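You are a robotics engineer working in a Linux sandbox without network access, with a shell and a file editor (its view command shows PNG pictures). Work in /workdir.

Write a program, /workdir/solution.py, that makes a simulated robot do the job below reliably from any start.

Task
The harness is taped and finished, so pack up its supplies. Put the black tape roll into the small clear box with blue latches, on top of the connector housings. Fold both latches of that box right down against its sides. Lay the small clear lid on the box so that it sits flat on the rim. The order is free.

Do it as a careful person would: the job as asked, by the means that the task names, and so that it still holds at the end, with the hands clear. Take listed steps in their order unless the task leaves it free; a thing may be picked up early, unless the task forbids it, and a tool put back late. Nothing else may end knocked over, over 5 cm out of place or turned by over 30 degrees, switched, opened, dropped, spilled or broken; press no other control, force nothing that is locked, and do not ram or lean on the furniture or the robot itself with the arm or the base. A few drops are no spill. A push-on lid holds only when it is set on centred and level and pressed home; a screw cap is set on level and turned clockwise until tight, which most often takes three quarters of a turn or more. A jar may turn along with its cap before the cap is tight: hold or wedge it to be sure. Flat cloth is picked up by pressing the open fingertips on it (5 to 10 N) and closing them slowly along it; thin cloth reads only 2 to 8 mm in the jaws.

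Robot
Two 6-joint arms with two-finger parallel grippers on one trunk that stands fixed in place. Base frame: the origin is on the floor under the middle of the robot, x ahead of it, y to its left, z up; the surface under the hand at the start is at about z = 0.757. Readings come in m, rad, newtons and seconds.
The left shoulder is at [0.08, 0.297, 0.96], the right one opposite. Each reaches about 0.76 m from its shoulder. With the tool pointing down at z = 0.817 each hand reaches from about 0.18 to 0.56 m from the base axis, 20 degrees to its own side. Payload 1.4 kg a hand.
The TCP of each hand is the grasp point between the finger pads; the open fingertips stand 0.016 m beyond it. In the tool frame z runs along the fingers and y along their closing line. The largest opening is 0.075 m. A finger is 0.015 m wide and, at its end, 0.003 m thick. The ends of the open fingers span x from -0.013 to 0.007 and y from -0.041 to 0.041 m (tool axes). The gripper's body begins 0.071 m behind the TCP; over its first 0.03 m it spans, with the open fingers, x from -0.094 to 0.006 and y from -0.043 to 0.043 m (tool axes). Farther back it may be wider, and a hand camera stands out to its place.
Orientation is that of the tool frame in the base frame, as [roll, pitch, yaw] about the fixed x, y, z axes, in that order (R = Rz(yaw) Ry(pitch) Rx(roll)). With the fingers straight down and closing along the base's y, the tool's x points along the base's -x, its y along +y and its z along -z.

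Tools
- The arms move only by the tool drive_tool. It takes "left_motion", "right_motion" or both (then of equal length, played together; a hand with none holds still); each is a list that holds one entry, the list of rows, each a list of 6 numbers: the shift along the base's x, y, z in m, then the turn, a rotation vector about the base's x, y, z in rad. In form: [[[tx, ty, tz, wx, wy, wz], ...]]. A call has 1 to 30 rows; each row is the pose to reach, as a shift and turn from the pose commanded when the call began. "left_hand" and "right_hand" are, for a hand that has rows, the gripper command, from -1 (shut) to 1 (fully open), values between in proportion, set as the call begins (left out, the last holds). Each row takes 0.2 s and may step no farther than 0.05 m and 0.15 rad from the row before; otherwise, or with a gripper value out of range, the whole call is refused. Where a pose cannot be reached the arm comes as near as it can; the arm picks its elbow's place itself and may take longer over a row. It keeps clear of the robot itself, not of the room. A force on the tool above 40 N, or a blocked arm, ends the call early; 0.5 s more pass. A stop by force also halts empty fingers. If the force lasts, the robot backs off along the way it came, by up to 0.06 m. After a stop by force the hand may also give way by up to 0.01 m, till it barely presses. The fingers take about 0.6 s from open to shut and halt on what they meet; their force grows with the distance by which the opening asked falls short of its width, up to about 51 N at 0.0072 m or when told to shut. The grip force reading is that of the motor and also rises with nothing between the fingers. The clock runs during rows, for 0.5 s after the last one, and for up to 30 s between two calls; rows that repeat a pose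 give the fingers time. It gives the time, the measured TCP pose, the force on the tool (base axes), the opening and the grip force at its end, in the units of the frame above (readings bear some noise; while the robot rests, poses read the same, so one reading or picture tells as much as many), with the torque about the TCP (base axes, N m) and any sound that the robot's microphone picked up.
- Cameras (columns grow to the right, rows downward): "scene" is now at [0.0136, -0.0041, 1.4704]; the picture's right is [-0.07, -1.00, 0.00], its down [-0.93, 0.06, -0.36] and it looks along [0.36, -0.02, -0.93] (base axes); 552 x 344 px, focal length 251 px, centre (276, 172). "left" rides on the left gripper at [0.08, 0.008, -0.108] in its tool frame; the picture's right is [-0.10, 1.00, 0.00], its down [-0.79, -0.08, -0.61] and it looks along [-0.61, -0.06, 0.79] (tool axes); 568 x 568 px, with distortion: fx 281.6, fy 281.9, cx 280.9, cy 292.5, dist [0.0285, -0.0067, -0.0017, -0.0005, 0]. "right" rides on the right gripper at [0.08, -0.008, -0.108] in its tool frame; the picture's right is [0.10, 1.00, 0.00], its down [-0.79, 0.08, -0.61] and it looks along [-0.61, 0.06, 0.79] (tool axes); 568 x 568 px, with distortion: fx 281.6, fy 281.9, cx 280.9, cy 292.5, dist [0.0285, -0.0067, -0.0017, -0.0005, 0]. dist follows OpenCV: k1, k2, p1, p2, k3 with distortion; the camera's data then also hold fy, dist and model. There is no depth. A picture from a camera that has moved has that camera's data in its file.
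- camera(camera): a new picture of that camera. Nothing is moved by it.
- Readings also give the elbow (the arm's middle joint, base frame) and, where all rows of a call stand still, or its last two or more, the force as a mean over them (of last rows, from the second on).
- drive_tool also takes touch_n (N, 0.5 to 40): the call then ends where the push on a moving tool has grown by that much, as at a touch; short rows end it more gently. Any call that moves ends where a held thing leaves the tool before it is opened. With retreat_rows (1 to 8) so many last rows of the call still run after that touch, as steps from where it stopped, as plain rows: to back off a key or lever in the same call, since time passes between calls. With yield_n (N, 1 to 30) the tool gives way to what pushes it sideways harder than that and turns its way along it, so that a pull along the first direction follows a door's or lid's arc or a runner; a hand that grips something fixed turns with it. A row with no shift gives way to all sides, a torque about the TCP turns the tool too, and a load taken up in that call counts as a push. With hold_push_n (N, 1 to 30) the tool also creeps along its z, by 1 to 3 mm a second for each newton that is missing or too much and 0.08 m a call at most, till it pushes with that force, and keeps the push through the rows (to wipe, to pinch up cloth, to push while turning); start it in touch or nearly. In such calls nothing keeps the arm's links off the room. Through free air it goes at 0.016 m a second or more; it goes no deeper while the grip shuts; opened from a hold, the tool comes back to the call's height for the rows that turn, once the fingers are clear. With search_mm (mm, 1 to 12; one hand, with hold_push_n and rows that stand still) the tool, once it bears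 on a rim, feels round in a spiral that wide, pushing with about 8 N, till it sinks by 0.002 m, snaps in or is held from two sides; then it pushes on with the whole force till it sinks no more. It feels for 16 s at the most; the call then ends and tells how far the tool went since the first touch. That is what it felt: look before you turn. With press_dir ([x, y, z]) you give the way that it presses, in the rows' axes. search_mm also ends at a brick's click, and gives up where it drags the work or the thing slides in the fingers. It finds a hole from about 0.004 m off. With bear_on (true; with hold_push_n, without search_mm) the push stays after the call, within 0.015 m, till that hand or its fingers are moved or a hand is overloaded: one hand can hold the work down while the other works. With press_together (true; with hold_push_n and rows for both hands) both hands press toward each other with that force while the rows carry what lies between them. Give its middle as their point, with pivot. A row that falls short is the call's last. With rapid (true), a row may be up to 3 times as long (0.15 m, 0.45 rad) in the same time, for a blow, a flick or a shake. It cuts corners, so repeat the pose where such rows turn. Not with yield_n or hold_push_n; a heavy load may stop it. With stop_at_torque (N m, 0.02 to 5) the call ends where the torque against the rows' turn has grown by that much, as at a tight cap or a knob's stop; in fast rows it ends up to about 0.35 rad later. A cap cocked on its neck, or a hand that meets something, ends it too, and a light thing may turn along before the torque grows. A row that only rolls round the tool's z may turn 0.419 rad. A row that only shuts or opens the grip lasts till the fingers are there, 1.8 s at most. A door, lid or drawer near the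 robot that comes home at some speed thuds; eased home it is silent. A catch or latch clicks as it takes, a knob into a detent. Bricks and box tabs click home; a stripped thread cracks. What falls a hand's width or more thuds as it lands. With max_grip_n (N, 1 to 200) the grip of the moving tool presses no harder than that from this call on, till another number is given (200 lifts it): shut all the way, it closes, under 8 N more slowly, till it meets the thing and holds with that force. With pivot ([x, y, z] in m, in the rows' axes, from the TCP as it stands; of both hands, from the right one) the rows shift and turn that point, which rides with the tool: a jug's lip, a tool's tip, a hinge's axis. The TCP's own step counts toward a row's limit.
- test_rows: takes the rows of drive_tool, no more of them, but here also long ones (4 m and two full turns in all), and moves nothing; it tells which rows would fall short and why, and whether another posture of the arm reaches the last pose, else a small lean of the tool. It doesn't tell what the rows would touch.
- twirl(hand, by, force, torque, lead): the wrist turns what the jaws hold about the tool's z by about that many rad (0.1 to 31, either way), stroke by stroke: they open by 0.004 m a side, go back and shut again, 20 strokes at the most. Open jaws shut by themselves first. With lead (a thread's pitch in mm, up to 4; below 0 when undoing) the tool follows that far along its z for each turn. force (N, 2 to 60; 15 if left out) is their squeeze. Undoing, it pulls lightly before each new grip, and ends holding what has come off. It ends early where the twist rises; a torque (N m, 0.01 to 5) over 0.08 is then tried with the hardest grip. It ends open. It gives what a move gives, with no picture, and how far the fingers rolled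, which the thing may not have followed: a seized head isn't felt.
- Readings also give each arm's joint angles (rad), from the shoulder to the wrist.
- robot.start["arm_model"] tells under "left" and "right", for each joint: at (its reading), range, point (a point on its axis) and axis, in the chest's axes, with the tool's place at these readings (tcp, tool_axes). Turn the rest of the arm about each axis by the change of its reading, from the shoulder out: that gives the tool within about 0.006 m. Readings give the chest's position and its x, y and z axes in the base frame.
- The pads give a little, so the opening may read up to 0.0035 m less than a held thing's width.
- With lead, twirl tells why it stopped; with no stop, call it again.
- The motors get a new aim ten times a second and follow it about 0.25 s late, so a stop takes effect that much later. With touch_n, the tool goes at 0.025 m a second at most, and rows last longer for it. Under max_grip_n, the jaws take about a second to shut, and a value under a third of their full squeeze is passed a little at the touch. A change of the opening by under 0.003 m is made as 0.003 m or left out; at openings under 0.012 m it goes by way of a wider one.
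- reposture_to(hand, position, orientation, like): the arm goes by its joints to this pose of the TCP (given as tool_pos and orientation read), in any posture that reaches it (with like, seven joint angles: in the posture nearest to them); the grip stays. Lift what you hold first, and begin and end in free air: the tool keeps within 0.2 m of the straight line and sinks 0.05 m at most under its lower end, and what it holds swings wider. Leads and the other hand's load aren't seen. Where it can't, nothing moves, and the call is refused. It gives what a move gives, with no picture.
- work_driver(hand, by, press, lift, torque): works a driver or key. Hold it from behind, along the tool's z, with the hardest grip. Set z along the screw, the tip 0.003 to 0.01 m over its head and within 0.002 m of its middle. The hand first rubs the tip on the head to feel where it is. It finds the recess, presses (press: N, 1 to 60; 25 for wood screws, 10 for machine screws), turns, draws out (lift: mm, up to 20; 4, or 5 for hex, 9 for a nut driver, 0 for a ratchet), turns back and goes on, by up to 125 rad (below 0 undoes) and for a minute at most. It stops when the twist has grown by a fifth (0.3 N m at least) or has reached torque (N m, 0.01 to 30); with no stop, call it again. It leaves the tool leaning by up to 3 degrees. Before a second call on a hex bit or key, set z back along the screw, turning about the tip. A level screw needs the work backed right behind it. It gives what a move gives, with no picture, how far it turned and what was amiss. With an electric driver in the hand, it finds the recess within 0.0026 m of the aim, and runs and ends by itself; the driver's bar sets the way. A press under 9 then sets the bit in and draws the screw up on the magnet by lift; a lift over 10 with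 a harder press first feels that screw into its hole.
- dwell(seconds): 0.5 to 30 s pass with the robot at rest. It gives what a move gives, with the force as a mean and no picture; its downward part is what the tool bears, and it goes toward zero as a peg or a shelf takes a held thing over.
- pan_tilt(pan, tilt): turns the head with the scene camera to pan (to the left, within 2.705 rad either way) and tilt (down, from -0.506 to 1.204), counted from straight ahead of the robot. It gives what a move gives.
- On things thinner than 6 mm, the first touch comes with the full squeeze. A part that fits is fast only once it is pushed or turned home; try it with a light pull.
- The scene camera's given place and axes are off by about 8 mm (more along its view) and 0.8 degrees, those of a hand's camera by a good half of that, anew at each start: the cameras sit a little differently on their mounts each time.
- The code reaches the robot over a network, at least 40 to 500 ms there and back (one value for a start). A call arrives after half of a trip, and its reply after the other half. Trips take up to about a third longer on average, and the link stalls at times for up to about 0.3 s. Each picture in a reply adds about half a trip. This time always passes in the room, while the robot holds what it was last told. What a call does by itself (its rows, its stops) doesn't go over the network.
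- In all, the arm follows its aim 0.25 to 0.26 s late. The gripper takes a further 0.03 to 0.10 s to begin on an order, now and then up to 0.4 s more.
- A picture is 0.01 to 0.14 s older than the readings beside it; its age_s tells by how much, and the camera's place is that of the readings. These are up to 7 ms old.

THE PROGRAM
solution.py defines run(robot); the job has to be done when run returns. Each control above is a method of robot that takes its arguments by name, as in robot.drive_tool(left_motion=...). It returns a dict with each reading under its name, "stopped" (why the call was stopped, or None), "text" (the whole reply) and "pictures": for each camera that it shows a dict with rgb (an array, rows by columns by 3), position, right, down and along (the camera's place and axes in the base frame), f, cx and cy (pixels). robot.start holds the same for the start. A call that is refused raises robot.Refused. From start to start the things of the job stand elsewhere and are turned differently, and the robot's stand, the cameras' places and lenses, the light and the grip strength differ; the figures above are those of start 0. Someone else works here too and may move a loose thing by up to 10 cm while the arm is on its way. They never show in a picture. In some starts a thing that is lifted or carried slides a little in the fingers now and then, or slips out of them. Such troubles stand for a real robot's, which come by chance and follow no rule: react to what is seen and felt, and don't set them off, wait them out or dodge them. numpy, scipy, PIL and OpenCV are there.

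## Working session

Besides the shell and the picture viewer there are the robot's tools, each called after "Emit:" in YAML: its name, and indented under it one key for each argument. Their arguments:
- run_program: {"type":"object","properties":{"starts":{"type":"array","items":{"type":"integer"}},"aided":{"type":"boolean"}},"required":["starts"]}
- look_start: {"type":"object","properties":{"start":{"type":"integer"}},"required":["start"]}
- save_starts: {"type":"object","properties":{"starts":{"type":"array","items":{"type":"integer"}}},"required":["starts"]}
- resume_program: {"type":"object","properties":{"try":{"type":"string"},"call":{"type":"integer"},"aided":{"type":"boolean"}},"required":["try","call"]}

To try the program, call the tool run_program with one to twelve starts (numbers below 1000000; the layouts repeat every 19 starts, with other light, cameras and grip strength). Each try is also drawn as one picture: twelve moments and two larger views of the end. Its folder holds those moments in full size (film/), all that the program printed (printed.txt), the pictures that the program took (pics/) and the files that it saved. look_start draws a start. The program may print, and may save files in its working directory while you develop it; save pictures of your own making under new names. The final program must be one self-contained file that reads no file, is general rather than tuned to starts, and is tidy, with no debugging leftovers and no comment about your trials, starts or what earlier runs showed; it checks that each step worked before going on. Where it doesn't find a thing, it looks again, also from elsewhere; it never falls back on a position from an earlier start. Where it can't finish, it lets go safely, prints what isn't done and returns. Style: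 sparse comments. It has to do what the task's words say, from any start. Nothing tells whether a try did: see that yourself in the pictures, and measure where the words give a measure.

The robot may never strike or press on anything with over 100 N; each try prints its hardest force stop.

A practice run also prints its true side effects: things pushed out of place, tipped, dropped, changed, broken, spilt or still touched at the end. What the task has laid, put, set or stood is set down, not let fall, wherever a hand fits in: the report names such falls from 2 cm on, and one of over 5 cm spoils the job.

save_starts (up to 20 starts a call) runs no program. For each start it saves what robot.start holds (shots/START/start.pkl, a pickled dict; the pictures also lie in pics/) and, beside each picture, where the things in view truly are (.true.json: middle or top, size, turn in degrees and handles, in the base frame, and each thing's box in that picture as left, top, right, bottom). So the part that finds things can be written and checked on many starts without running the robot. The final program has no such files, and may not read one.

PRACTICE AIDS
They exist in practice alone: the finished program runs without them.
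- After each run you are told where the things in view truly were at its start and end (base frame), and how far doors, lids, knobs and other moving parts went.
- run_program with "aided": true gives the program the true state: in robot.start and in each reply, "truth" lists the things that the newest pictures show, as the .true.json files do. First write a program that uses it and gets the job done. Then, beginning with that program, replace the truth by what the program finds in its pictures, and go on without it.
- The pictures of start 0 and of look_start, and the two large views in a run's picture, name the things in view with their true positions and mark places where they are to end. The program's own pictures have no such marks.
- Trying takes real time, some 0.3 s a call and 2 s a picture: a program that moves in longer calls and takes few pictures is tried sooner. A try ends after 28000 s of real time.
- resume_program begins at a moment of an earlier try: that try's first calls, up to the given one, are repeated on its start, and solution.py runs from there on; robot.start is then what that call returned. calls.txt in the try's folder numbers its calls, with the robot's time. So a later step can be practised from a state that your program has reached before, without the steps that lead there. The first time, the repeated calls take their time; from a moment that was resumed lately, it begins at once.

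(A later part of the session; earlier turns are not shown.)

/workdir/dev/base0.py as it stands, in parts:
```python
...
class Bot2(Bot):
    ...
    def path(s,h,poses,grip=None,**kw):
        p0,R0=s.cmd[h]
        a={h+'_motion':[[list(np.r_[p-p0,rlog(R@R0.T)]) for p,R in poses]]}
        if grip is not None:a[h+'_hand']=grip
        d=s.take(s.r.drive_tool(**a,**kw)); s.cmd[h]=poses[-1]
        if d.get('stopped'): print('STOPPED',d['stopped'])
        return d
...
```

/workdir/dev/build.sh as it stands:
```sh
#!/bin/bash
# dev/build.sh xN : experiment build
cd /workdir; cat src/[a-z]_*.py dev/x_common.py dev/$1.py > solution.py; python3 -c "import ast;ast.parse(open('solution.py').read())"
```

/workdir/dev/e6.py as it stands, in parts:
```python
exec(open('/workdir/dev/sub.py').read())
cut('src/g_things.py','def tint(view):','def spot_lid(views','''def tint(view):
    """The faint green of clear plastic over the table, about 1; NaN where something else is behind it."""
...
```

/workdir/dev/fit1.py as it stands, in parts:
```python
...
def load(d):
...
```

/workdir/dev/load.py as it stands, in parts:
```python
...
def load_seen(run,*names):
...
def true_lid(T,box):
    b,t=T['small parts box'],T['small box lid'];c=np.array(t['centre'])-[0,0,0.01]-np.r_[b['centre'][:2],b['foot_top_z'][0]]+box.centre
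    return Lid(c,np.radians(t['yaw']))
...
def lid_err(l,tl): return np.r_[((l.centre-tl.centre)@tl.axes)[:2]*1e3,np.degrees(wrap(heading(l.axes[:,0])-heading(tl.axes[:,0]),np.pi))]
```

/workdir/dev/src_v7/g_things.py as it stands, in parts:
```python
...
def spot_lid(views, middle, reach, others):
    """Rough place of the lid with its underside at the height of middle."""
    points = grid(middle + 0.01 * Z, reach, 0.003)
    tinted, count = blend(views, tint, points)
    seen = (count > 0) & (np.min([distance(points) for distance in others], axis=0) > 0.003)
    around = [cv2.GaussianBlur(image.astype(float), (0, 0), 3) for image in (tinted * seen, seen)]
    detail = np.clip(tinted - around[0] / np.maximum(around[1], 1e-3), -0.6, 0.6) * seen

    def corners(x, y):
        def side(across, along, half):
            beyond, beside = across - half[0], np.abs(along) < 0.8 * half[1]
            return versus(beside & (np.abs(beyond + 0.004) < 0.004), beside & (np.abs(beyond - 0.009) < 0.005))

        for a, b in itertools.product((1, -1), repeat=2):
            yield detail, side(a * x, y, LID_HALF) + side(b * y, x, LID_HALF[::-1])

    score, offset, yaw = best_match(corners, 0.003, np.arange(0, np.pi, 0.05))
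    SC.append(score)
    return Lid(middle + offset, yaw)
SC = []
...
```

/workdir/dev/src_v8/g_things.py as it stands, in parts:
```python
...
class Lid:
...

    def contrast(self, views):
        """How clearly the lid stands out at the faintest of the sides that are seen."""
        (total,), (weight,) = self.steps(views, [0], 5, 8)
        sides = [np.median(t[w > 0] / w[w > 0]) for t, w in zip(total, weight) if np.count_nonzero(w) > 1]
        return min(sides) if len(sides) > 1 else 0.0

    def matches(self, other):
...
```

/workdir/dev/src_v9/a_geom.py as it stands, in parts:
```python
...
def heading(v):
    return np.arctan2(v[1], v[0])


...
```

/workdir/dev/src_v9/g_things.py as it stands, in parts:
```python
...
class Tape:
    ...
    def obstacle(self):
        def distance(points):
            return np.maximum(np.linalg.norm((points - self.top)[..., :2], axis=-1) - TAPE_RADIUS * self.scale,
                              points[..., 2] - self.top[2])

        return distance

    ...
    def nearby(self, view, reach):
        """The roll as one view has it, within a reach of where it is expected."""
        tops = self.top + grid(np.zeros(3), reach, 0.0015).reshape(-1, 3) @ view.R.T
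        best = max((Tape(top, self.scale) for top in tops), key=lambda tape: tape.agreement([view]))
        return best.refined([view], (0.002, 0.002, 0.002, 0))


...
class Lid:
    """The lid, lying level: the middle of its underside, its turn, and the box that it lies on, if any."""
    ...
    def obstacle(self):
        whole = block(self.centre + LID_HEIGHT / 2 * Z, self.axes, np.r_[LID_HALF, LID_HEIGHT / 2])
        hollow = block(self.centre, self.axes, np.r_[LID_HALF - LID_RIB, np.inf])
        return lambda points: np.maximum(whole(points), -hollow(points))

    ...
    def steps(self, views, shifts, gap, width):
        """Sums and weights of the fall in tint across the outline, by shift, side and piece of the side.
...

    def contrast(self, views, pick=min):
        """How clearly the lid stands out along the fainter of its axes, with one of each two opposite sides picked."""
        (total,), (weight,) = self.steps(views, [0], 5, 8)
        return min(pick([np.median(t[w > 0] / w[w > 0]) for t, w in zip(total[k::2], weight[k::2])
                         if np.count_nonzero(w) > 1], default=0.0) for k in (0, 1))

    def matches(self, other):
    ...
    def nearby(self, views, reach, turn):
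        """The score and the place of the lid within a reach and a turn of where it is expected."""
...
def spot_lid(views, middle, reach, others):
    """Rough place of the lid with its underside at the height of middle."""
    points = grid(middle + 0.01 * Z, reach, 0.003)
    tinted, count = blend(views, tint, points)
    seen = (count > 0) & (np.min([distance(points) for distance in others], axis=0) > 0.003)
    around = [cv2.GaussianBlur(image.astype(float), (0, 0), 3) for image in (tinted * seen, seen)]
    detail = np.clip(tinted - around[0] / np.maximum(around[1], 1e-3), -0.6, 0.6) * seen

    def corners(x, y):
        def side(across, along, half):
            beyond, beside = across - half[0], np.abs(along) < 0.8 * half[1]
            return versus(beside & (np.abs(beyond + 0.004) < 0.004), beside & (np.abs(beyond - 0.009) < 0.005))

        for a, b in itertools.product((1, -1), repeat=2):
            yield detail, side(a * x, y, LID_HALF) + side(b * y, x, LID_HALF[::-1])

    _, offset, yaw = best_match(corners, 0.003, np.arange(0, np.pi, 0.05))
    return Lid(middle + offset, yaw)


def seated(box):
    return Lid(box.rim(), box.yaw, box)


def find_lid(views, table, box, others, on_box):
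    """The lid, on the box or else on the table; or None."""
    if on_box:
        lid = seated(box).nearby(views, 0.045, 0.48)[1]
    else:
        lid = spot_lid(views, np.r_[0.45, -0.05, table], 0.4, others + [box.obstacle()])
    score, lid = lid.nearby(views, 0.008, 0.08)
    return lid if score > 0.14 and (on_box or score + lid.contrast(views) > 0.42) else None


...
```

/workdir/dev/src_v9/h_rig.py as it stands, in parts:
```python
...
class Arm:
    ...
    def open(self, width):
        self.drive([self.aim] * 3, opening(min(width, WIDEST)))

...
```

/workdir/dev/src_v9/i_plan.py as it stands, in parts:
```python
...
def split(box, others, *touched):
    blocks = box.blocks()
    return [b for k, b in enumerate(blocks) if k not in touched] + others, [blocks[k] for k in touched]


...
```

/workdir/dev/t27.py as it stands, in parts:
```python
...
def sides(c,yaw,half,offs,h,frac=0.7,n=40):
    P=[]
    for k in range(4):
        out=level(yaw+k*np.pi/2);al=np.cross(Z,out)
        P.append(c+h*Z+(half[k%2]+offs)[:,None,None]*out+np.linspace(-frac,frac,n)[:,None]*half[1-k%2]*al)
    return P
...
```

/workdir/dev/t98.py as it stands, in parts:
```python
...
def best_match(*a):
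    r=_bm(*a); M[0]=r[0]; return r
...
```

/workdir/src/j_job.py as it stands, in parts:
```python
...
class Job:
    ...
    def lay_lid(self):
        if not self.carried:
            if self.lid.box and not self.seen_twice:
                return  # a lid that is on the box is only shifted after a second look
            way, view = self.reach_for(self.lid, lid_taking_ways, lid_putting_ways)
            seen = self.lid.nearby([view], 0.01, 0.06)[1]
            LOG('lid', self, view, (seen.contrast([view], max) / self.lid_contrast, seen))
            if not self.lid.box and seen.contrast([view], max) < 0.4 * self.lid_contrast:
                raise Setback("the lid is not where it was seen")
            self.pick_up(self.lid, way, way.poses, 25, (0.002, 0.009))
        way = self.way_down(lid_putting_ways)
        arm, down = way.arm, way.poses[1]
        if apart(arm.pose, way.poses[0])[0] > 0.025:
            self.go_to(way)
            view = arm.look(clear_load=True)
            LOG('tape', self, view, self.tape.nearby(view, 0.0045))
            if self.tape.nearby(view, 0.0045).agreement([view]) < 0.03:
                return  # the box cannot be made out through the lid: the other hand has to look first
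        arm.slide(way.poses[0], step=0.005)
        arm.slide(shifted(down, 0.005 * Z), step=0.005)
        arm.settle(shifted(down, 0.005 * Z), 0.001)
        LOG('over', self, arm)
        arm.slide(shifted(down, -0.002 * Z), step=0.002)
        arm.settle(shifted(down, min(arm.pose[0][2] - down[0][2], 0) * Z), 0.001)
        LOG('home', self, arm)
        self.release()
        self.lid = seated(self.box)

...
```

```bash
cd /workdir && cat dev/t97.py dev/load.py; python3 - <<'E'
import pickle,sys,numpy as np
np.set_printoptions(precision=2,suppress=True,linewidth=190)
L=sorted(sum((pickle.load(open(f'dev/lid_{p}.pkl','rb')) for p in (0,1)),[]),key=lambda o:o[:2])
S=sorted(L,key=lambda o:o[2][3]+o[2][4])
for o in S[:22]: print(o[0],o[1],o[2],o[3][3:])
E
grep -h "^lid " runs/06[3-7]*/log.txt | head -40
```

```text
exec(open('/workdir/dev/load.py').read())
np.set_printoptions(precision=2)
run=sys.argv[1];ims=[]
for n in map(int,sys.argv[2:]):
    S=[s for s in load_seen(run,'obs%d'%n) if s[0]=='obs'];V=[s[1] for s in S];T,O,D=S[-1][2:]
    box=Box(None,0);box.__dict__.update(D['job']['box'][1]);table=D['job']['table']
    tester=find_tester([],table,[slab(0)])
    for c,v in zip(tester.__closure__,D['tester']): c.cell_contents=v
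    tape=Tape(**D['job']['tape'][1])
    tl=true_lid(T,box)
    l0=spot_lid(V,np.r_[0.45,-0.05,table],0.4,[tester,tape.obstacle(),box.obstacle()]);sc,l=l0.nearby(V,0.008,0.08)
    st,lt=tl.nearby(V,0.008,0.08)
    print(n,len(V),'spot',lid_err(l,tl),'score %.2f contrast %.2f'%(sc,l.contrast(V)),'| at true',lid_err(lt,tl),'%.2f %.2f'%(st,lt.contrast(V)))
    c=tl.centre+0.01*Z
    ims.append(topview(V,c,0.14,0.001))
    t=blend(V,tint,grid(c,0.14,0.001))[0];ims.append(cv2.cvtColor(np.clip(t*80+100,0,255).astype(np.uint8)[::-1,::-1],cv2.COLOR_GRAY2BGR))
mont(ims[::2]+ims[1::2],'dev/a.png',len(ims)//2)
import sys,pickle,glob,time
exec(''.join(open(f).read() for f in sorted(glob.glob('/workdir/src/[a-z]_*.py')))+open('/workdir/dev/x_common.py').read())
sys.path.insert(0,'/workdir/dev');from mont import mont
np.set_printoptions(precision=1,suppress=True,linewidth=190)
def load_run(f):
    D=pickle.load(open(f,'rb'));ch={h:Chain(D['model']['arm_model'][h],np.array(D['model']['chest position'])) for h in HANDS}
    for h,a in zip(HANDS,D['arms']):ch[h].error=np.r_[a[0],np.zeros(len(ERROR_MEAN)-len(a[0]))]
    return D,ch,undump_views(D['views'],ch)
def bgr(v): return cv2.cvtColor(v.rgb if hasattr(v,'rgb') else v,cv2.COLOR_RGB2BGR)
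def load_cal(s):
    D,ch,V=load_run(f'/workdir/cal/{s}.pkl');b=Box(None,0);b.__dict__.update(D['box']);return D,ch,V[:-1],V[-1],b
def topview(views,centre,reach,step,gain=170):
    im,cnt=blend(views,relative,grid(centre,reach,step));return np.ascontiguousarray(np.clip(im*gain,0,255).astype(np.uint8)[::-1,::-1,::-1])
def toppx(p,centre,reach,step):
    n=round(reach/step);return (int(round(n-(p[1]-centre[1])/step)),int(round(n-(p[0]-centre[0])/step)))
def true_place(D,box,name):
    T=D['truth'];b=T['small parts box'];off=box.centre-np.r_[b['centre'][:2],b['foot_top_z'][0]]
    t=T[name];return np.r_[t['centre'][:2]+off[:2],D['table']],t
def crop(v,p,r=60,k=2.5):
    u,w=v.project(p);
    if not(0<u<v.rgb.shape[1] and 0<w<v.rgb.shape[0]):return None
    M=np.array([[k,0,k*(r-u)],[0,k,k*(r-w)]]);return cv2.warpAffine(bgr(v),M,(int(2*r*k),)*2,flags=cv2.INTER_CUBIC)
def load_seen(run,*names):
    out=[]
    for n in names:
        if not os.path.exists(f'/workdir/runs/{run}/{n}_seen.pkl'): continue
        D=pickle.load(open(f'/workdir/runs/{run}/{n}.pkl','rb'));ch={h:Chain(D['model']['arm_model'][h],np.array(D['model']['chest position'])) for h in HANDS}
        for h,a in zip(HANDS,D['arms']):ch[h].error=a[0]
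        for label,v,T,S in pickle.load(open(f'/workdir/runs/{run}/{n}_seen.pkl','rb')):
            O={}
            for k,c in (('box',Box),('tape',Tape),('lid',Lid)):
                if k in S: O[k]=c.__new__(c);O[k].__dict__.update(S[k]);O[k].on_box=S[k].get('on_box',S[k].get('box'))
            out.append((label,undump_views([v],ch)[0],T,O,D))
    return out
def true_lid(T,box):
    b,t=T['small parts box'],T['small box lid'];c=np.array(t['centre'])-[0,0,0.01]-np.r_[b['centre'][:2],b['foot_top_z'][0]]+box.centre
    return Lid(c,np.radians(t['yaw']))
def draw_lid(im,v,l,col):
    for h in (0,LID_HEIGHT):
        P=l.centre+np.array([[1,1,1],[-1,1,1],[-1,-1,1],[1,-1,1]])*np.r_[LID_HALF,h]@l.axes.T
        cv2.polylines(im,[np.round(v.project(P)*8).astype(np.int32)],True,col,1,cv2.LINE_AA,3)
def draw_box(im,v,b,col):
    for s in (0,1):
        uv=v.project(b.latch(s));uv=uv[uv[:,0]>-5000]
        if len(uv)>2: cv2.polylines(im,[cv2.convexHull(np.round(uv*8).astype(np.int32))],True,col,1,cv2.LINE_AA,3)
def true_box(T,D,like):
    b=T['small parts box'];TRUTH.update(T)
    return Box(np.r_[b['centre'][:2],D['table0']]+D['off'],like.yaw+wrap(np.radians(b['yaw'])-like.yaw,np.pi),like.scale,np.radians(true_folds(like)))
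def onbox(sel=slice(None)):
    L=pickle.load(open('/workdir/dev/onbox.pkl','rb'))
    for i in (range(len(L))[sel] if isinstance(sel,slice) else sel):
        run,n=L[i]
        S=[s for s in load_seen(run,'obs%d'%n) if s[0]=='obs']
        V=[s[1] for s in S];T=S[-1][2];D=S[0][4]
        box=Box(None,0);box.__dict__.update(D['job']['box'][1])
        tl=true_lid(T,box);tl.on_box=True;tl.centre[2]=box.rim()[2]
        tl.axes=rot((box.yaw+wrap(np.radians(T['small box lid']['yaw']-T['small parts box']['yaw']),np.pi))*Z)
        yield '%d %s/%d'%(i,run[1:3]+'_'+run[9:],n),V,box,tl,D
def lid_err(l,tl): return np.r_[((l.centre-tl.centre)@tl.axes)[:2]*1e3,np.degrees(wrap(heading(l.axes[:,0])-heading(tl.axes[:,0]),np.pi))]
067_start403 7 [ 1.77 -0.65  1.02  0.38  0.03 -0.82  0.7 ] [0.29 0.14 0.14 0.17]
062_start218 3 [1.41 1.98 0.54 0.24 0.21 0.35 0.58] [0.18 0.01 0.02 0.04]
067_start403 6 [ -1.56 -29.16  -0.7    0.43   0.03  -0.06  -0.01] [0.24 0.08 0.04 0.43]
067_start403 10 [ 0.26 -2.99 -1.84  0.37  0.11 -0.08  0.39] [ 0.28  0.06 -0.15  0.04]
067_start403 12 [ 0.52 -0.49 -0.12  0.42  0.12 -0.3   0.63] [ 0.25 -0.02 -0.17 -0.17]
067_start403 3 [-1.38  0.42 -0.7   0.43  0.12 -0.07  0.78] [ 0.34  0.02 -0.11  0.19]
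067_start403 11 [-0.57 -0.63 -0.7   0.34  0.26 -0.01  0.66] [0.22 0.   0.02 0.09]
062_start218 2 [-0.56 -0.91 -0.03  0.37  0.24  0.34  0.58] [ 0.21  0.08 -0.02  0.42]
067_start403 4 [-1.96 -2.08 -0.12  0.4   0.26  0.14  0.65] [ 0.3   0.06 -0.1   0.15]
062_start218 1 [-0.42 -0.42 -0.03  0.41  0.27  0.38  0.59] [0.17 0.13 0.16 0.55]
062_start224 3 [ 2.35  0.3  -0.22  0.36  0.33  0.46  0.77] [0.28 0.04 0.   0.  ]
067_start403 5 [-1.46 -1.75  1.02  0.53  0.17 -0.41  0.62] [ 0.37  0.02 -0.04  0.09]
062_start218 0 [-0.94  0.84 -0.03  0.45  0.27  0.43  0.54] [ 0.2  -0.   -0.02 -0.  ]
067_start403 13 [ 1.61 -2.13 -0.12  0.66  0.14 -0.19  0.62] [ 0.29 -0.03 -0.31 -0.31]
067_start403 8 [-0.88 -0.18  1.6   0.55  0.29  0.34  0.72] [ 0.23  0.01 -0.39  0.01]
067_start403 1 [ 0.51 -2.22 -0.12  0.5   0.37 -0.17  0.83] [ 0.23 -0.   -1.    0.01]
066_start343 2 [ 0.52  0.55 -0.28  0.62  0.28  0.32  0.84] [0.19 0.23 0.2  0.97]
067_start403 0 [-0.6  -1.46 -0.12  0.65  0.3   0.14  0.57] [ 0.23  0.02 -0.08  0.18]
067_start343 1 [ 1.25  0.37 -0.85  0.55  0.44  0.59  0.93] [ 0.22  0.18 -0.01  0.97]
066_start312 2 [-0.61  0.62  0.2   0.61  0.38  0.46  0.71] [ 0.25  0.01 -0.01  0.05]
067_start403 2 [-1.34 -2.01 -0.12  0.71  0.28  0.07  0.9 ] [ 0.34 -0.07 -0.23 -0.06]
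066_start312 1 [-1.97  0.82  0.2   0.62  0.38  0.42  0.84] [ 0.2   0.02 -0.05  0.  ]
lid 1.01 (array([ 5.,  1., -9.]), 1.0) (array([ 1., -1., -9.]), 1.0)
lid 1.32 (array([-4.,  3., -9.]), -0.4) (array([-3.,  2., -9.]), -0.4)
lid 0.64 (array([  1.,  -8., -10.]), 1.3) (array([ -1.,  -1., -10.]), 0.0)
lid 1.14 (array([  4.,   1., -10.]), 0.0) (array([  1.,  -1., -10.]), 0.4)
lid -0.06 (array([  4.,  81., -10.]), 2.0) (array([  8.,  84., -10.]), 1.1)
lid 0.96 (array([ -4.,   1., -10.]), 0.3) (array([ -4.,  -3., -10.]), -0.6)
lid 1.25 (array([  2.,  -0., -10.]), 1.3) (array([  1.,  -0., -10.]), -0.9)
lid 1.5 (array([ -2.,  -0., -10.]), 0.2) (array([ -0.,  -2., -10.]), 0.7)
lid 1.26 (array([  0.,   1., -10.]), 0.4) (array([ -2.,  -1., -10.]), -0.4)
lid 0.66 (array([ -0.,   1., -10.]), -0.5) (array([ -1.,   1., -10.]), -0.9)
lid 2.79 (array([  3.,   0., -10.]), 0.0) (array([ -0.,  -2., -10.]), 0.4)
lid 1.01 (array([-1., -2., -9.]), -0.1) (array([ 1.,  1., -9.]), -0.1)
lid 1.01 (array([ 0.,  2., -9.]), 0.8) (array([ 0.,  0., -9.]), 0.8)
lid 0.99 (array([-1., -1., -9.]), 0.2) (array([ 0.,  0., -9.]), -0.2)
```

```bash
cd /workdir && cp -r src dev/src_v10 && python3 - <<'E'
import re
p='src/g_things.py';s=open(p).read()
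s=s.replace('''    def contrast(self, views, pick=min):
        """How clearly the lid stands out along the fainter of its axes, with one of each two opposite sides picked."""
        (total,), (weight,) = self.steps(views, [0], 5, 8)
        return min(pick([np.median(t[w > 0] / w[w > 0]) for t, w in zip(total[k::2], weight[k::2])
                         if np.count_nonzero(w) > 1], default=0.0) for k in (0, 1))
''','''    def contrast(self, views):
        """How clearly the lid stands out along the fainter of its axes, by the clearer of each two opposite sides."""
        (total,), (weight,) = self.steps(views, [0], 5, 8)
        return min(max([np.median(t[w > 0] / w[w > 0]) for t, w in zip(total[k::2], weight[k::2])
                        if np.count_nonzero(w) > 1], default=0.0) for k in (0, 1))
''')
s=s.replace('''    """Rough place of the lid with its underside at the height of middle."""''','''    """The score and the rough place of the lid with its underside at the height of middle."""''')
s=s.replace('''    _, offset, yaw = best_match(corners, 0.003, np.arange(0, np.pi, 0.05))
    return Lid(middle + offset, yaw)
''','''    score, offset, yaw = best_match(corners, 0.003, np.arange(0, np.pi, 0.05))
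    return score, Lid(middle + offset, yaw)
''')
s=s.replace('''    if on_box:
        lid = seated(box).nearby(views, 0.045, 0.48)[1]
    else:
        lid = spot_lid(views, np.r_[0.45, -0.05, table], 0.4, others + [box.obstacle()])
    score, lid = lid.nearby(views, 0.008, 0.08)
    return lid if score > 0.14 and (on_box or score + lid.contrast(views) > 0.42) else None
''','''    if on_box:
        rough, lid = seated(box).nearby(views, 0.045, 0.48)
    else:
        rough, lid = spot_lid(views, np.r_[0.45, -0.05, table], 0.4, others + [box.obstacle()])
    fine, lid = lid.nearby(views, 0.008, 0.08)
    return lid if (fine > 0.14 if on_box else rough + fine > 0.5) else None
''')
open(p,'w').write(s)
p='src/j_job.py';s=open(p).read()
s=s.replace("(seen.contrast([view], max) / self.lid_contrast, seen)","(seen.contrast([view]) / self.lid_contrast, seen)")
s=s.replace("seen.contrast([view], max) < 0.4 * self.lid_contrast","seen.contrast([view]) < 0.3 * self.lid_contrast")
open(p,'w').write(s)
E
cat > dev/t100.py <<'E'
exec(open('/workdir/dev/load.py').read())
np.set_printoptions(precision=2)
runs=sorted(f.split('/')[1] for f in glob.glob('runs/*/obs0_seen.pkl'))
runs=[r for r in runs if int(r[:3])>=54]
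for run in runs:
  prev=None
  for n in range(22):
    if not os.path.exists(f'runs/{run}/obs{n}_seen.pkl'): break
    S=load_seen(run,'obs%d'%n)
    for label,v,T,O,D in S:
        if label=='lid' and prev and not O['lid'].on_box:
            l=Lid(O['lid'].centre,heading(O['lid'].axes[:,0]))
            seen=l.nearby([v],0.01,0.06)[1]
            box=O['box'];tl=true_lid(T,box)
            c0=l.contrast(prev);c1=seen.contrast([v])
            print(run,n,lid_err(l,tl),'%.2f %.2f ratio %.2f'%(c0,c1,c1/c0))
    prev=[s[1] for s in S if s[0]=='obs']
E
timeout 550 python3 dev/t100.py | sort -k9 -n | awk '{print}' | sort -t' ' -k1,1 | awk '{print $NF, $0}' | sort -n | head -20
```

```text
-0.15 062_start226 4 [-23.85  45.17   1.24] 0.96 -0.15 ratio -0.15
-0.05 062_start223 5 [ 40.4  -49.34   0.45] 1.00 -0.05 ratio -0.05
-0.04 067_start343 5 [74.31 39.76  1.15] 0.88 -0.04 ratio -0.04
-0.00 061_start214 3 [-19.87 -54.35  -0.07] 1.00 -0.00 ratio -0.00
-0.00 062_start224 3 [-60.6  -62.35  -0.79] 0.82 -0.00 ratio -0.00
0.00 054_start204 6 [76.86 40.79  2.88] 0.97 0.00 ratio 0.00
0.00 062_start221 5 [-25.86  41.86  -0.38] 1.00 0.00 ratio 0.00
0.01 054_start208 4 [-36.78 -50.51   0.62] 0.96 0.01 ratio 0.01
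0.01 054_start215 4 [41.66 46.91  0.78] 0.80 0.01 ratio 0.01
0.14 062_start218 3 [-96.17 -18.4   -0.03] 0.58 0.08 ratio 0.14
0.48 061_start210 7 [ 1.01  0.56 -0.28] 0.88 0.42 ratio 0.48
0.53 061_start216 4 [-3.44  0.13  1.02] 0.88 0.47 ratio 0.53
0.59 066_start317 3 [0.88 0.79 0.04] 0.93 0.55 ratio 0.59
0.61 067_start402 4 [ 1.27  0.72 -0.92] 0.96 0.58 ratio 0.61
0.69 061_start211 5 [ 0.32 -0.8   0.09] 0.90 0.62 ratio 0.69
0.70 067_start343 6 [-3.73  0.54 -0.57] 0.95 0.67 ratio 0.70
0.72 066_start312 6 [-2.08 -0.24 -0.38] 0.76 0.55 ratio 0.72
0.76 067_start403 15 [0.12 1.73 0.45] 0.93 0.71 ratio 0.76
0.78 061_start212 5 [ 0.68 -0.72  0.22] 0.87 0.68 ratio 0.78
0.82 061_start211 8 [0.83 0.63 0.09] 1.00 0.82 ratio 0.82
```

```bash
cd /workdir && bash dev/build.sh x12
```

```text
(no output)
```

Emit:
run_program:
  starts: [403,406,407,408,409,410,411,412,413,414,415,416]
  aided: true

```text
start 403: the simulator could not run this start; take another

start 406: the simulator could not run this start; take another

start 407: the simulator could not run this start; take another

start 408: the simulator could not run this start; take another

start 409: the simulator could not run this start; take another

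start 410: the simulator could not run this start; take another

start 411: the simulator could not run this start; take another

start 412: the simulator could not run this start; take another

start 413: the simulator could not run this start; take another

start 414: the simulator could not run this start; take another

start 415: the simulator could not run this start; take another

start 416: the simulator could not run this start; take another
```

```bash
cd /workdir; df -h . /tmp; du -sh runs shots dev cal; ls runs | tail -15; free -g; ps aux --sort=-%mem | head -5
```

```text
Filesystem      Size  Used Avail Use% Mounted on
/dev/vda        252G   17G   65G  21% /
/dev/vda        252G   17G   65G  21% /
15G	runs
266M	shots
84M	dev
485M	cal
067_start403
067_start404
067_start405
068_start403
068_start406
068_start407
068_start408
068_start409
068_start410
068_start411
068_start412
068_start413
068_start414
068_start415
068_start416
               total        used        free      shared  buff/cache   available
Mem:               3           0           3           0           0           3
Swap:              0           0           0
USER       PID %CPU %MEM    VSZ   RSS TTY      STAT START   TIME COMMAND
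root         1  0.7  0.3  66544 14684 ?        S<Ll 07:07   7:14 /process_api --firecracker-init --addr 0.0.0.0:2024 --max-ws-buffer-size 32768 --block-local-connections --log-vsock-port 5002 --control-vsock-port 5001 --listen-vsock-port 2024 --tcp-readiness-only --auth-required
agent     5696  0.0  0.1   7112  4236 ?        R    23:13   0:00 ps aux --sort=-%mem
agent     1095  0.0  0.0   6148  3400 ?        Ss   07:08   0:00 bash /dev/fd/3
```

```bash
cd /workdir && for d in runs/068_*; do echo $d $(du -sh $d | cut -f1) $(ls $d | wc -l); done; ls -la --time-style=full-iso runs/068_start403 runs/068_start406 | head -70
```

```text
runs/068_start403 39M 6
runs/068_start406 41M 6
runs/068_start407 40M 6
runs/068_start408 39M 6
runs/068_start409 38M 6
runs/068_start410 38M 6
runs/068_start411 39M 6
runs/068_start412 41M 6
runs/068_start413 41M 6
runs/068_start414 42M 6
runs/068_start415 41M 6
runs/068_start416 41M 6
runs/068_start403:
total 26120
drwxr-xr-x   4 agent agent     4096 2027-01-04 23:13:21.993591143 +0000 .
drwxr-xr-x 192 agent agent     4096 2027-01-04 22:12:32.126078190 +0000 ..
drwxr-xr-x   2 agent agent     4096 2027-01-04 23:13:27.202211780 +0000 .link
-rw-r--r--   1 agent agent        0 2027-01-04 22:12:18.766077702 +0000 log.txt
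-rw-r--r--   1 agent agent   397852 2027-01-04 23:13:21.993591143 +0000 obs0.pkl
-rw-r--r--   1 agent agent 26210662 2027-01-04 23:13:22.022211591 +0000 obs0_seen.pkl
drwxr-xr-x   2 agent agent     4096 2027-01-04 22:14:08.931487402 +0000 pics
-rw-r--r--   1 agent agent        0 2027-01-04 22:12:18.383227011 +0000 printed.txt
-rw-r--r--   1 agent agent   107136 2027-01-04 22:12:18.082532599 +0000 solution.py

runs/068_start406:
total 26120
drwxr-xr-x   4 agent agent     4096 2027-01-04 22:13:16.034079795 +0000 .
drwxr-xr-x 192 agent agent     4096 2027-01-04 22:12:32.126078190 +0000 ..
drwxr-xr-x   2 agent agent     4096 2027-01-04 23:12:20.674209349 +0000 .link
-rw-r--r--   1 agent agent        0 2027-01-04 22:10:30.954073761 +0000 log.txt
-rw-r--r--   1 agent agent   398121 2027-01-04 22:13:16.034079795 +0000 obs0.pkl
-rw-r--r--   1 agent agent 26216467 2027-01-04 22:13:17.130079835 +0000 obs0_seen.pkl
drwxr-xr-x   2 agent agent     4096 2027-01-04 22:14:58.455196450 +0000 pics
-rw-r--r--   1 agent agent        0 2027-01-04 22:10:30.280004184 +0000 printed.txt
-rw-r--r--   1 agent agent   107136 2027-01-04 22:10:29.956334124 +0000 solution.py
```

```bash
cd /workdir && nproc; free -m; cat src/a_geom.py | head -30; cat src/e_calib.py
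```

```text
2
               total        used        free      shared  buff/cache   available
Mem:            3984         367        3289          13         570        3617
Swap:              0           0           0
"""Pack the tape roll into the clear box, fold its latches down and lay the lid on it."""
import collections
import contextlib
import itertools
import re

import cv2
import numpy as np
from scipy import ndimage, optimize, sparse
from scipy.spatial.transform import Rotation

HANDS = ("left", "right")
JOINTS = [0, 1, 3, 4, 5, 6]
X, Y, Z = np.eye(3)
DOWN = np.diag([-1.0, 1.0, -1.0])
WORK_AREA = np.array([0.5, 0.0, 0.757])  # middle of the table top within reach


# ---------------------------------------------------------------- geometry

def rot(v):
    return cv2.Rodrigues(np.asarray(v, float))[0]


def rotvec(R):
    return Rotation.from_matrix(R).as_rotvec()


def unit(v):
    v = np.asarray(v, float)

# ---------------------------------------------------------------- self-calibration

FINGER_TIP = np.array([0.005, 0.00165, 0.016])  # y beyond the inner face


def find_fingertips(views):
    """Pixels of the two open fingertips, which stay dark while the background changes."""
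    view = views[0]
    p, R = view.tool_pose
    grey = np.percentile([v.rgb.mean(2) for v in views], 85, axis=0).astype(np.float32)
    tips = []
    for side in (-1, 1):
        place = FINGER_TIP * [1, side, 1] + side * view.width / 2 * Y
        u, v = view.pixels((p + R @ place - view.read_t) @ view.read_R).astype(int)
        patch = cv2.resize(grey[v - 50:v + 60, u - 45:u + 45], None, fx=4, fy=4, interpolation=cv2.INTER_CUBIC)
        labels, _ = ndimage.label(patch < (np.percentile(patch, 3) + np.median(patch[:60])) / 2)
        bottom = labels[-1][labels[-1] > 0]
        if not len(bottom):
            continue
        rows, cols = np.nonzero(labels == np.bincount(bottom).argmax())
        end = cols[rows < rows.min() + 8]
        if rows.min() > 0 and np.ptp(end) < 50:
            tips.append((place, np.array([u - 45 + (end.mean() - 1.5) / 4, v - 50 + (rows.min() - 2) / 4])))
    return tips


def fingertip_misses(view, tips):
    """Pixel misses of the fingertips under the present mount errors, and their derivative."""
    p, R = view.tool_pose
    t, axes = view.mounted()
    misses, rows = [], []
    for place, pixel in tips:
        local = (p + R @ place - t) @ axes
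        lens = view.f[:, None] * np.c_[np.eye(2), -local[:2] / local[2]] / local[2]
        J = np.zeros((2, len(ERROR_MEAN)))
        J[:, MOUNT_TURN], J[:, MOUNT_SHIFT] = lens @ skew(local), -lens @ axes.T @ R
        misses.append(view.pixels(local) - pixel)
        rows.append(J)
    return np.concatenate(misses), np.concatenate(rows)


def features(view):
    grey = cv2.GaussianBlur(cv2.cvtColor(view.rgb, cv2.COLOR_RGB2GRAY), (0, 0), 0.6)
    grey = cv2.createCLAHE(2.0, (6, 6)).apply(grey)
    sift = cv2.SIFT_create(1500, 3, 0.02, 10, 1.6, cv2.CV_32F, True)
    keys, codes = sift.detectAndCompute(grey, view.free(8).astype(np.uint8))
    if len(keys) < 10:
        return np.zeros((0, 2)), np.zeros((0, 128), np.float32)
    return view.normalised([k.pt for k in keys]), np.sqrt(codes / codes.sum(1, keepdims=True))


def match(a, b, turn):
    """Indices of the features that two views share; turn is roughly that from camera a to camera b."""
    if min(len(a[0]), len(b[0])) < 20:
        return None
    likeness = a[1] @ b[1].T
    i, j = np.arange(len(likeness)), likeness.argmax(1)
    best, mutual = likeness[i, j], likeness.argmax(0)[j] == i
    likeness[i, j] = 0
    keep = mutual & (1 - best < 0.64 * (1 - likeness.max(1)))
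    i, j = i[keep], j[keep]
    if len(i) < 20:
        return None
    E, fits = cv2.findEssentialMat(a[0][i], b[0][j], np.eye(3), cv2.USAC_MAGSAC, 0.999, 0.004)
    if E is None or fits.sum() < 16:
        return None
    fits = fits.ravel() > 0
    miss = min(np.linalg.norm(rotvec(R @ turn.T)) for R in cv2.decomposeEssentialMat(E[:3])[:2])
    return (i[fits], j[fits]) if miss < 0.25 else None


def link_tracks(views, found):
    """Join matches into points seen three times or more: view, point and image position of each sighting."""
    first = np.r_[0, np.cumsum([len(f[0]) for f in found])]
    ends = [np.zeros((2, 0), int)]
    for a, b in itertools.combinations(range(len(views)), 2):
        shared = match(found[a], found[b], views[b].R.T @ views[a].R)
        if shared is not None:
            ends.append(np.array([first[a] + shared[0], first[b] + shared[1]]))
    ends = np.concatenate(ends, axis=1)
    graph = sparse.coo_matrix((np.ones(ends.shape[1]), ends), shape=(first[-1],) * 2)
    track = sparse.csgraph.connected_components(graph, directed=False)[1]
    cam = np.repeat(np.arange(len(views)), np.diff(first))
    count = np.bincount(track)
    distinct = np.bincount(np.unique(track * len(views) + cam) // len(views))
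    keep = ((count >= 3) & (count == distinct))[track]
    return cam[keep], np.unique(track[keep], return_inverse=True)[1], np.concatenate([f[0] for f in found])[keep]


def log_grey(view):
    return np.log(view.rgb.mean(2) + 20)


def plane_tracks(views, middle, reach, step, search):
    """Sightings of the marks on a level surface, found by matching patches of the pictures laid flat on it."""
    points, half = grid(middle, reach, step), 11
    flats, total, weight = [], 0, 1e-9
    for view in views:
        flat = view.sample(log_grey, points)
        steep = (view.t[2] - middle[2]) / np.linalg.norm(points - view.t, axis=-1)
        seen = (np.isfinite(flat) & (steep > 0.45)).astype(np.float32)
        flat = np.nan_to_num(flat) * seen
        flat -= cv2.GaussianBlur(flat, (0, 0), 8) / np.maximum(cv2.GaussianBlur(seen, (0, 0), 8), 1e-3)
        flats.append((flat * seen, seen))
        total, weight = total + flat * seen * steep ** 3, weight + seen * steep ** 3
    common = cv2.GaussianBlur((total / weight).astype(np.float32), (0, 0), 0.7)
    often = cv2.erode((sum(seen for _, seen in flats) >= 4).astype(np.uint8), np.ones((2 * (half + search) + 3,) * 2),
                      borderValue=0)
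    corners = cv2.goodFeaturesToTrack(common, 250, 0.001, half, mask=often, blockSize=11)
    sightings = []
    for number, (j, i) in enumerate([] if corners is None else corners[:, 0].astype(int)):
        patch = common[i - half:i + half + 1, j - half:j + half + 1]
        window = np.s_[i - half - search:i + half + search + 1, j - half - search:j + half + search + 1]
        for cam, (flat, seen) in enumerate(flats):
            if not seen[window].all():
                continue
            scores = cv2.matchTemplate(flat[window], patch, cv2.TM_CCOEFF_NORMED)
            a, b = np.unravel_index(scores.argmax(), scores.shape)
            if scores[a, b] < 0.7 or min(a, b) == 0 or max(a, b) == 2 * search:
                continue
            slope = np.gradient(scores[a - 1:a + 2, b - 1:b + 2].astype(float), edge_order=2)
            curve = np.array([np.gradient(s, edge_order=2) for s in slope])[..., 1, 1]
            if np.linalg.eigvalsh(curve).max() < -0.008:
                offset = np.array([a, b]) - search - np.linalg.solve(curve, np.array(slope)[:, 1, 1])
                local = (points[i, j] + np.r_[offset * step, 0] - views[cam].t) @ views[cam].R
                sightings.append([cam, number, *local[:2] / local[2]])
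    sightings = np.array(sightings).reshape(-1, 4)
    cam, number = sightings[:, :2].T.astype(int)
    keep = np.bincount(number, minlength=1)[number] >= 4
    return cam[keep], np.unique(number[keep], return_inverse=True)[1], sightings[keep, 2:]


def joined(*tracks):
    first = np.cumsum([0] + [point.max(initial=-1) + 1 for _, point, _ in tracks])
    tracks = [(cam, point + n, xy) for (cam, point, xy), n in zip(tracks, first)]
    return [np.concatenate(part) for part in zip(*tracks)]


def summed(index, values, size):
    flat = sparse.csr_matrix((np.ones(len(index)), (index, np.arange(len(index)))), (size, len(index)))
    return (flat @ values.reshape(len(index), -1)).reshape((size,) + values.shape[1:])


def triangulate(R, t, cam, point, xy):
    rays = unit((R[cam] @ np.c_[xy, np.ones(len(xy))][..., None])[..., 0])
    across = np.eye(3) - rays[:, :, None] * rays[:, None]
    n = point.max() + 1
    ahead = summed(point, t[cam] + 0.8 * rays, n) / np.bincount(point)[:, None]
    A = summed(point, across, n) + 2e-4 * np.eye(3)
    points = np.linalg.solve(A, summed(point, across @ t[cam][..., None], n) + 2e-4 * ahead[..., None])[..., 0]
    behind = np.unique(point[((points[point] - t[cam]) * rays).sum(1) < 0.08])
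    points[behind] = ahead[behind]
    return points


def adjust(views, chains, tips, cam, point, xy):
    """Bundle adjustment of the arms' errors. Returns the well-seen points and the share of sightings that fit."""
    n, m, size = len(views), point.max() + 1, len(ERROR_MEAN)
    R, t = np.array([v.R for v in views]), np.array([v.t for v in views])
    points = triangulate(R, t, cam, point, xy)
    own = np.repeat([0.0015, 0.0007], 3) ** -2.0
    for i in range(45):
        offset = points[point] - t[cam]
        local = (offset[:, None] @ R[cam])[:, 0]
        depth = np.maximum(local[:, 2], 0.03)
        miss = (local[:, :2] / depth[:, None] - xy) * views[0].f
        length = np.linalg.norm(miss, axis=1)
        weight = (4 / (1 + (length / max(0.7, 30 * 0.8 ** i)) ** 2))[:, None, None]
        lens = np.zeros((len(miss), 2, 3))
        lens[:, 0, 0] = lens[:, 1, 1] = 1 / depth
        lens[:, :, 2] = -local[:, :2] / depth[:, None] ** 2
        Jp = views[0].f[:, None] * lens @ R[cam].transpose(0, 2, 1)
        Jc = np.concatenate([Jp @ skew(offset), -Jp], axis=2)
        Wp, Wc = Jp.transpose(0, 2, 1) * weight, Jc.transpose(0, 2, 1) * weight
        reach = np.maximum(np.linalg.norm(points - t.mean(0), axis=1), 0.3)
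        spread = np.linalg.inv(summed(point, Wp @ Jp, m) + np.eye(3) * (0.3 / reach ** 2)[:, None, None])
        pull = summed(point, Wp @ miss[..., None], m)

        def blocks(values):
            rows = (6 * cam)[:, None, None] + np.arange(6)[:, None] + np.zeros(3, int)
            cols = (3 * point)[:, None, None] + np.arange(3) + np.zeros((6, 1), int)
            return sparse.csr_matrix((values.ravel(), (rows.ravel(), cols.ravel())), (6 * n, 3 * m))

        coupling, reduced = blocks(Wc @ Jp), blocks(Wc @ Jp @ spread[point])
        H, g = np.zeros((6 * n + size * len(chains),) * 2), np.zeros(6 * n + size * len(chains))
        H[:6 * n, :6 * n] = sparse.block_diag(list(summed(cam, Wc @ Jc, n))).toarray()
        H[:6 * n, :6 * n] -= (reduced @ coupling.T).toarray()
        g[:6 * n] = summed(cam, Wc @ miss[..., None], n).ravel() - reduced @ pull.ravel()

        def constrain(index, J, residual, weights):
            H[np.ix_(index, index)] += J.T * weights @ J
            g[index] += J.T * weights @ residual

        for k, chain in enumerate(chains):
            index = 6 * n + size * k + np.arange(size)
            constrain(index, np.eye(size), chain.error - ERROR_MEAN, ERROR_SPREAD ** -2.0)
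            mine = [j for j, v in enumerate(views) if v.chain is chain]
            if tips[k]:
                residual, J = fingertip_misses(views[mine[0]], tips[k])
                constrain(index, J, residual, 0.5 ** -2)
            for j in mine:
                t0, R0, J = views[j].predicted()
                constrain(np.r_[6 * j:6 * j + 6, index], np.c_[np.eye(6), -J],
                          np.r_[rotvec(R[j] @ R0.T), t[j] - t0], own)
        step = -np.linalg.solve(H, g)
        shift = -(spread @ (pull + (coupling.T @ step[:6 * n]).reshape(m, 3, 1)))[..., 0]
        points += shift * np.minimum(1, 0.4 * reach / (np.linalg.norm(shift, axis=1) + 1e-9))[:, None]
        moves = step[:6 * n].reshape(n, 6)
        R, t = Rotation.from_rotvec(moves[:, :3]).as_matrix() @ R, t + moves[:, 3:]
        for chain, change in zip(chains, step[6 * n:].reshape(-1, size)):
            chain.error += change
    for view, R_j, t_j in zip(views, R, t):
        view.R, view.t = R_j, t_j
    sure = (np.bincount(point, length < 1.2, m) >= 3) & (spread[:, 2, 2] < 0.003 ** 2)
    return points[sure], np.mean(length < 1.5)


def table_height(points):
    """Height of the lowest crowded layer among the surveyed points of the work area."""
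    z = points[np.abs(points - WORK_AREA).max(1) < 0.3, 2]
    levels = WORK_AREA[2] + np.arange(-0.035, 0.035, 0.0005)
    crowd = np.exp(-0.5 * ((z - levels[:, None]) / 0.0015) ** 2).sum(1)
    peaks = (crowd > 0.25 * crowd.max()) & (crowd == ndimage.maximum_filter1d(crowd, 9))
    return levels[peaks.argmax()] - 0.001


def calibrate(views, chains):
    """Fit the arms' errors to the pictures. Returns the height of the table, or None if the fit is poor."""
    tips = [find_fingertips([view for view in views if view.chain is chain]) for chain in chains]
    tracks = link_tracks(views, [features(view) for view in views])
    if len(tracks[0]) < 100:
        return None
    points, share = adjust(views, chains, tips, *tracks)
    for _ in range(2):
        marks = plane_tracks(views, np.r_[WORK_AREA[:2], table_height(points) + 0.002], 0.36, 0.001, 6)
        points, share = adjust(views, chains, tips, *joined(tracks, marks))
    return table_height(points) if share > 0.8 and len(points) > 60 else None
```

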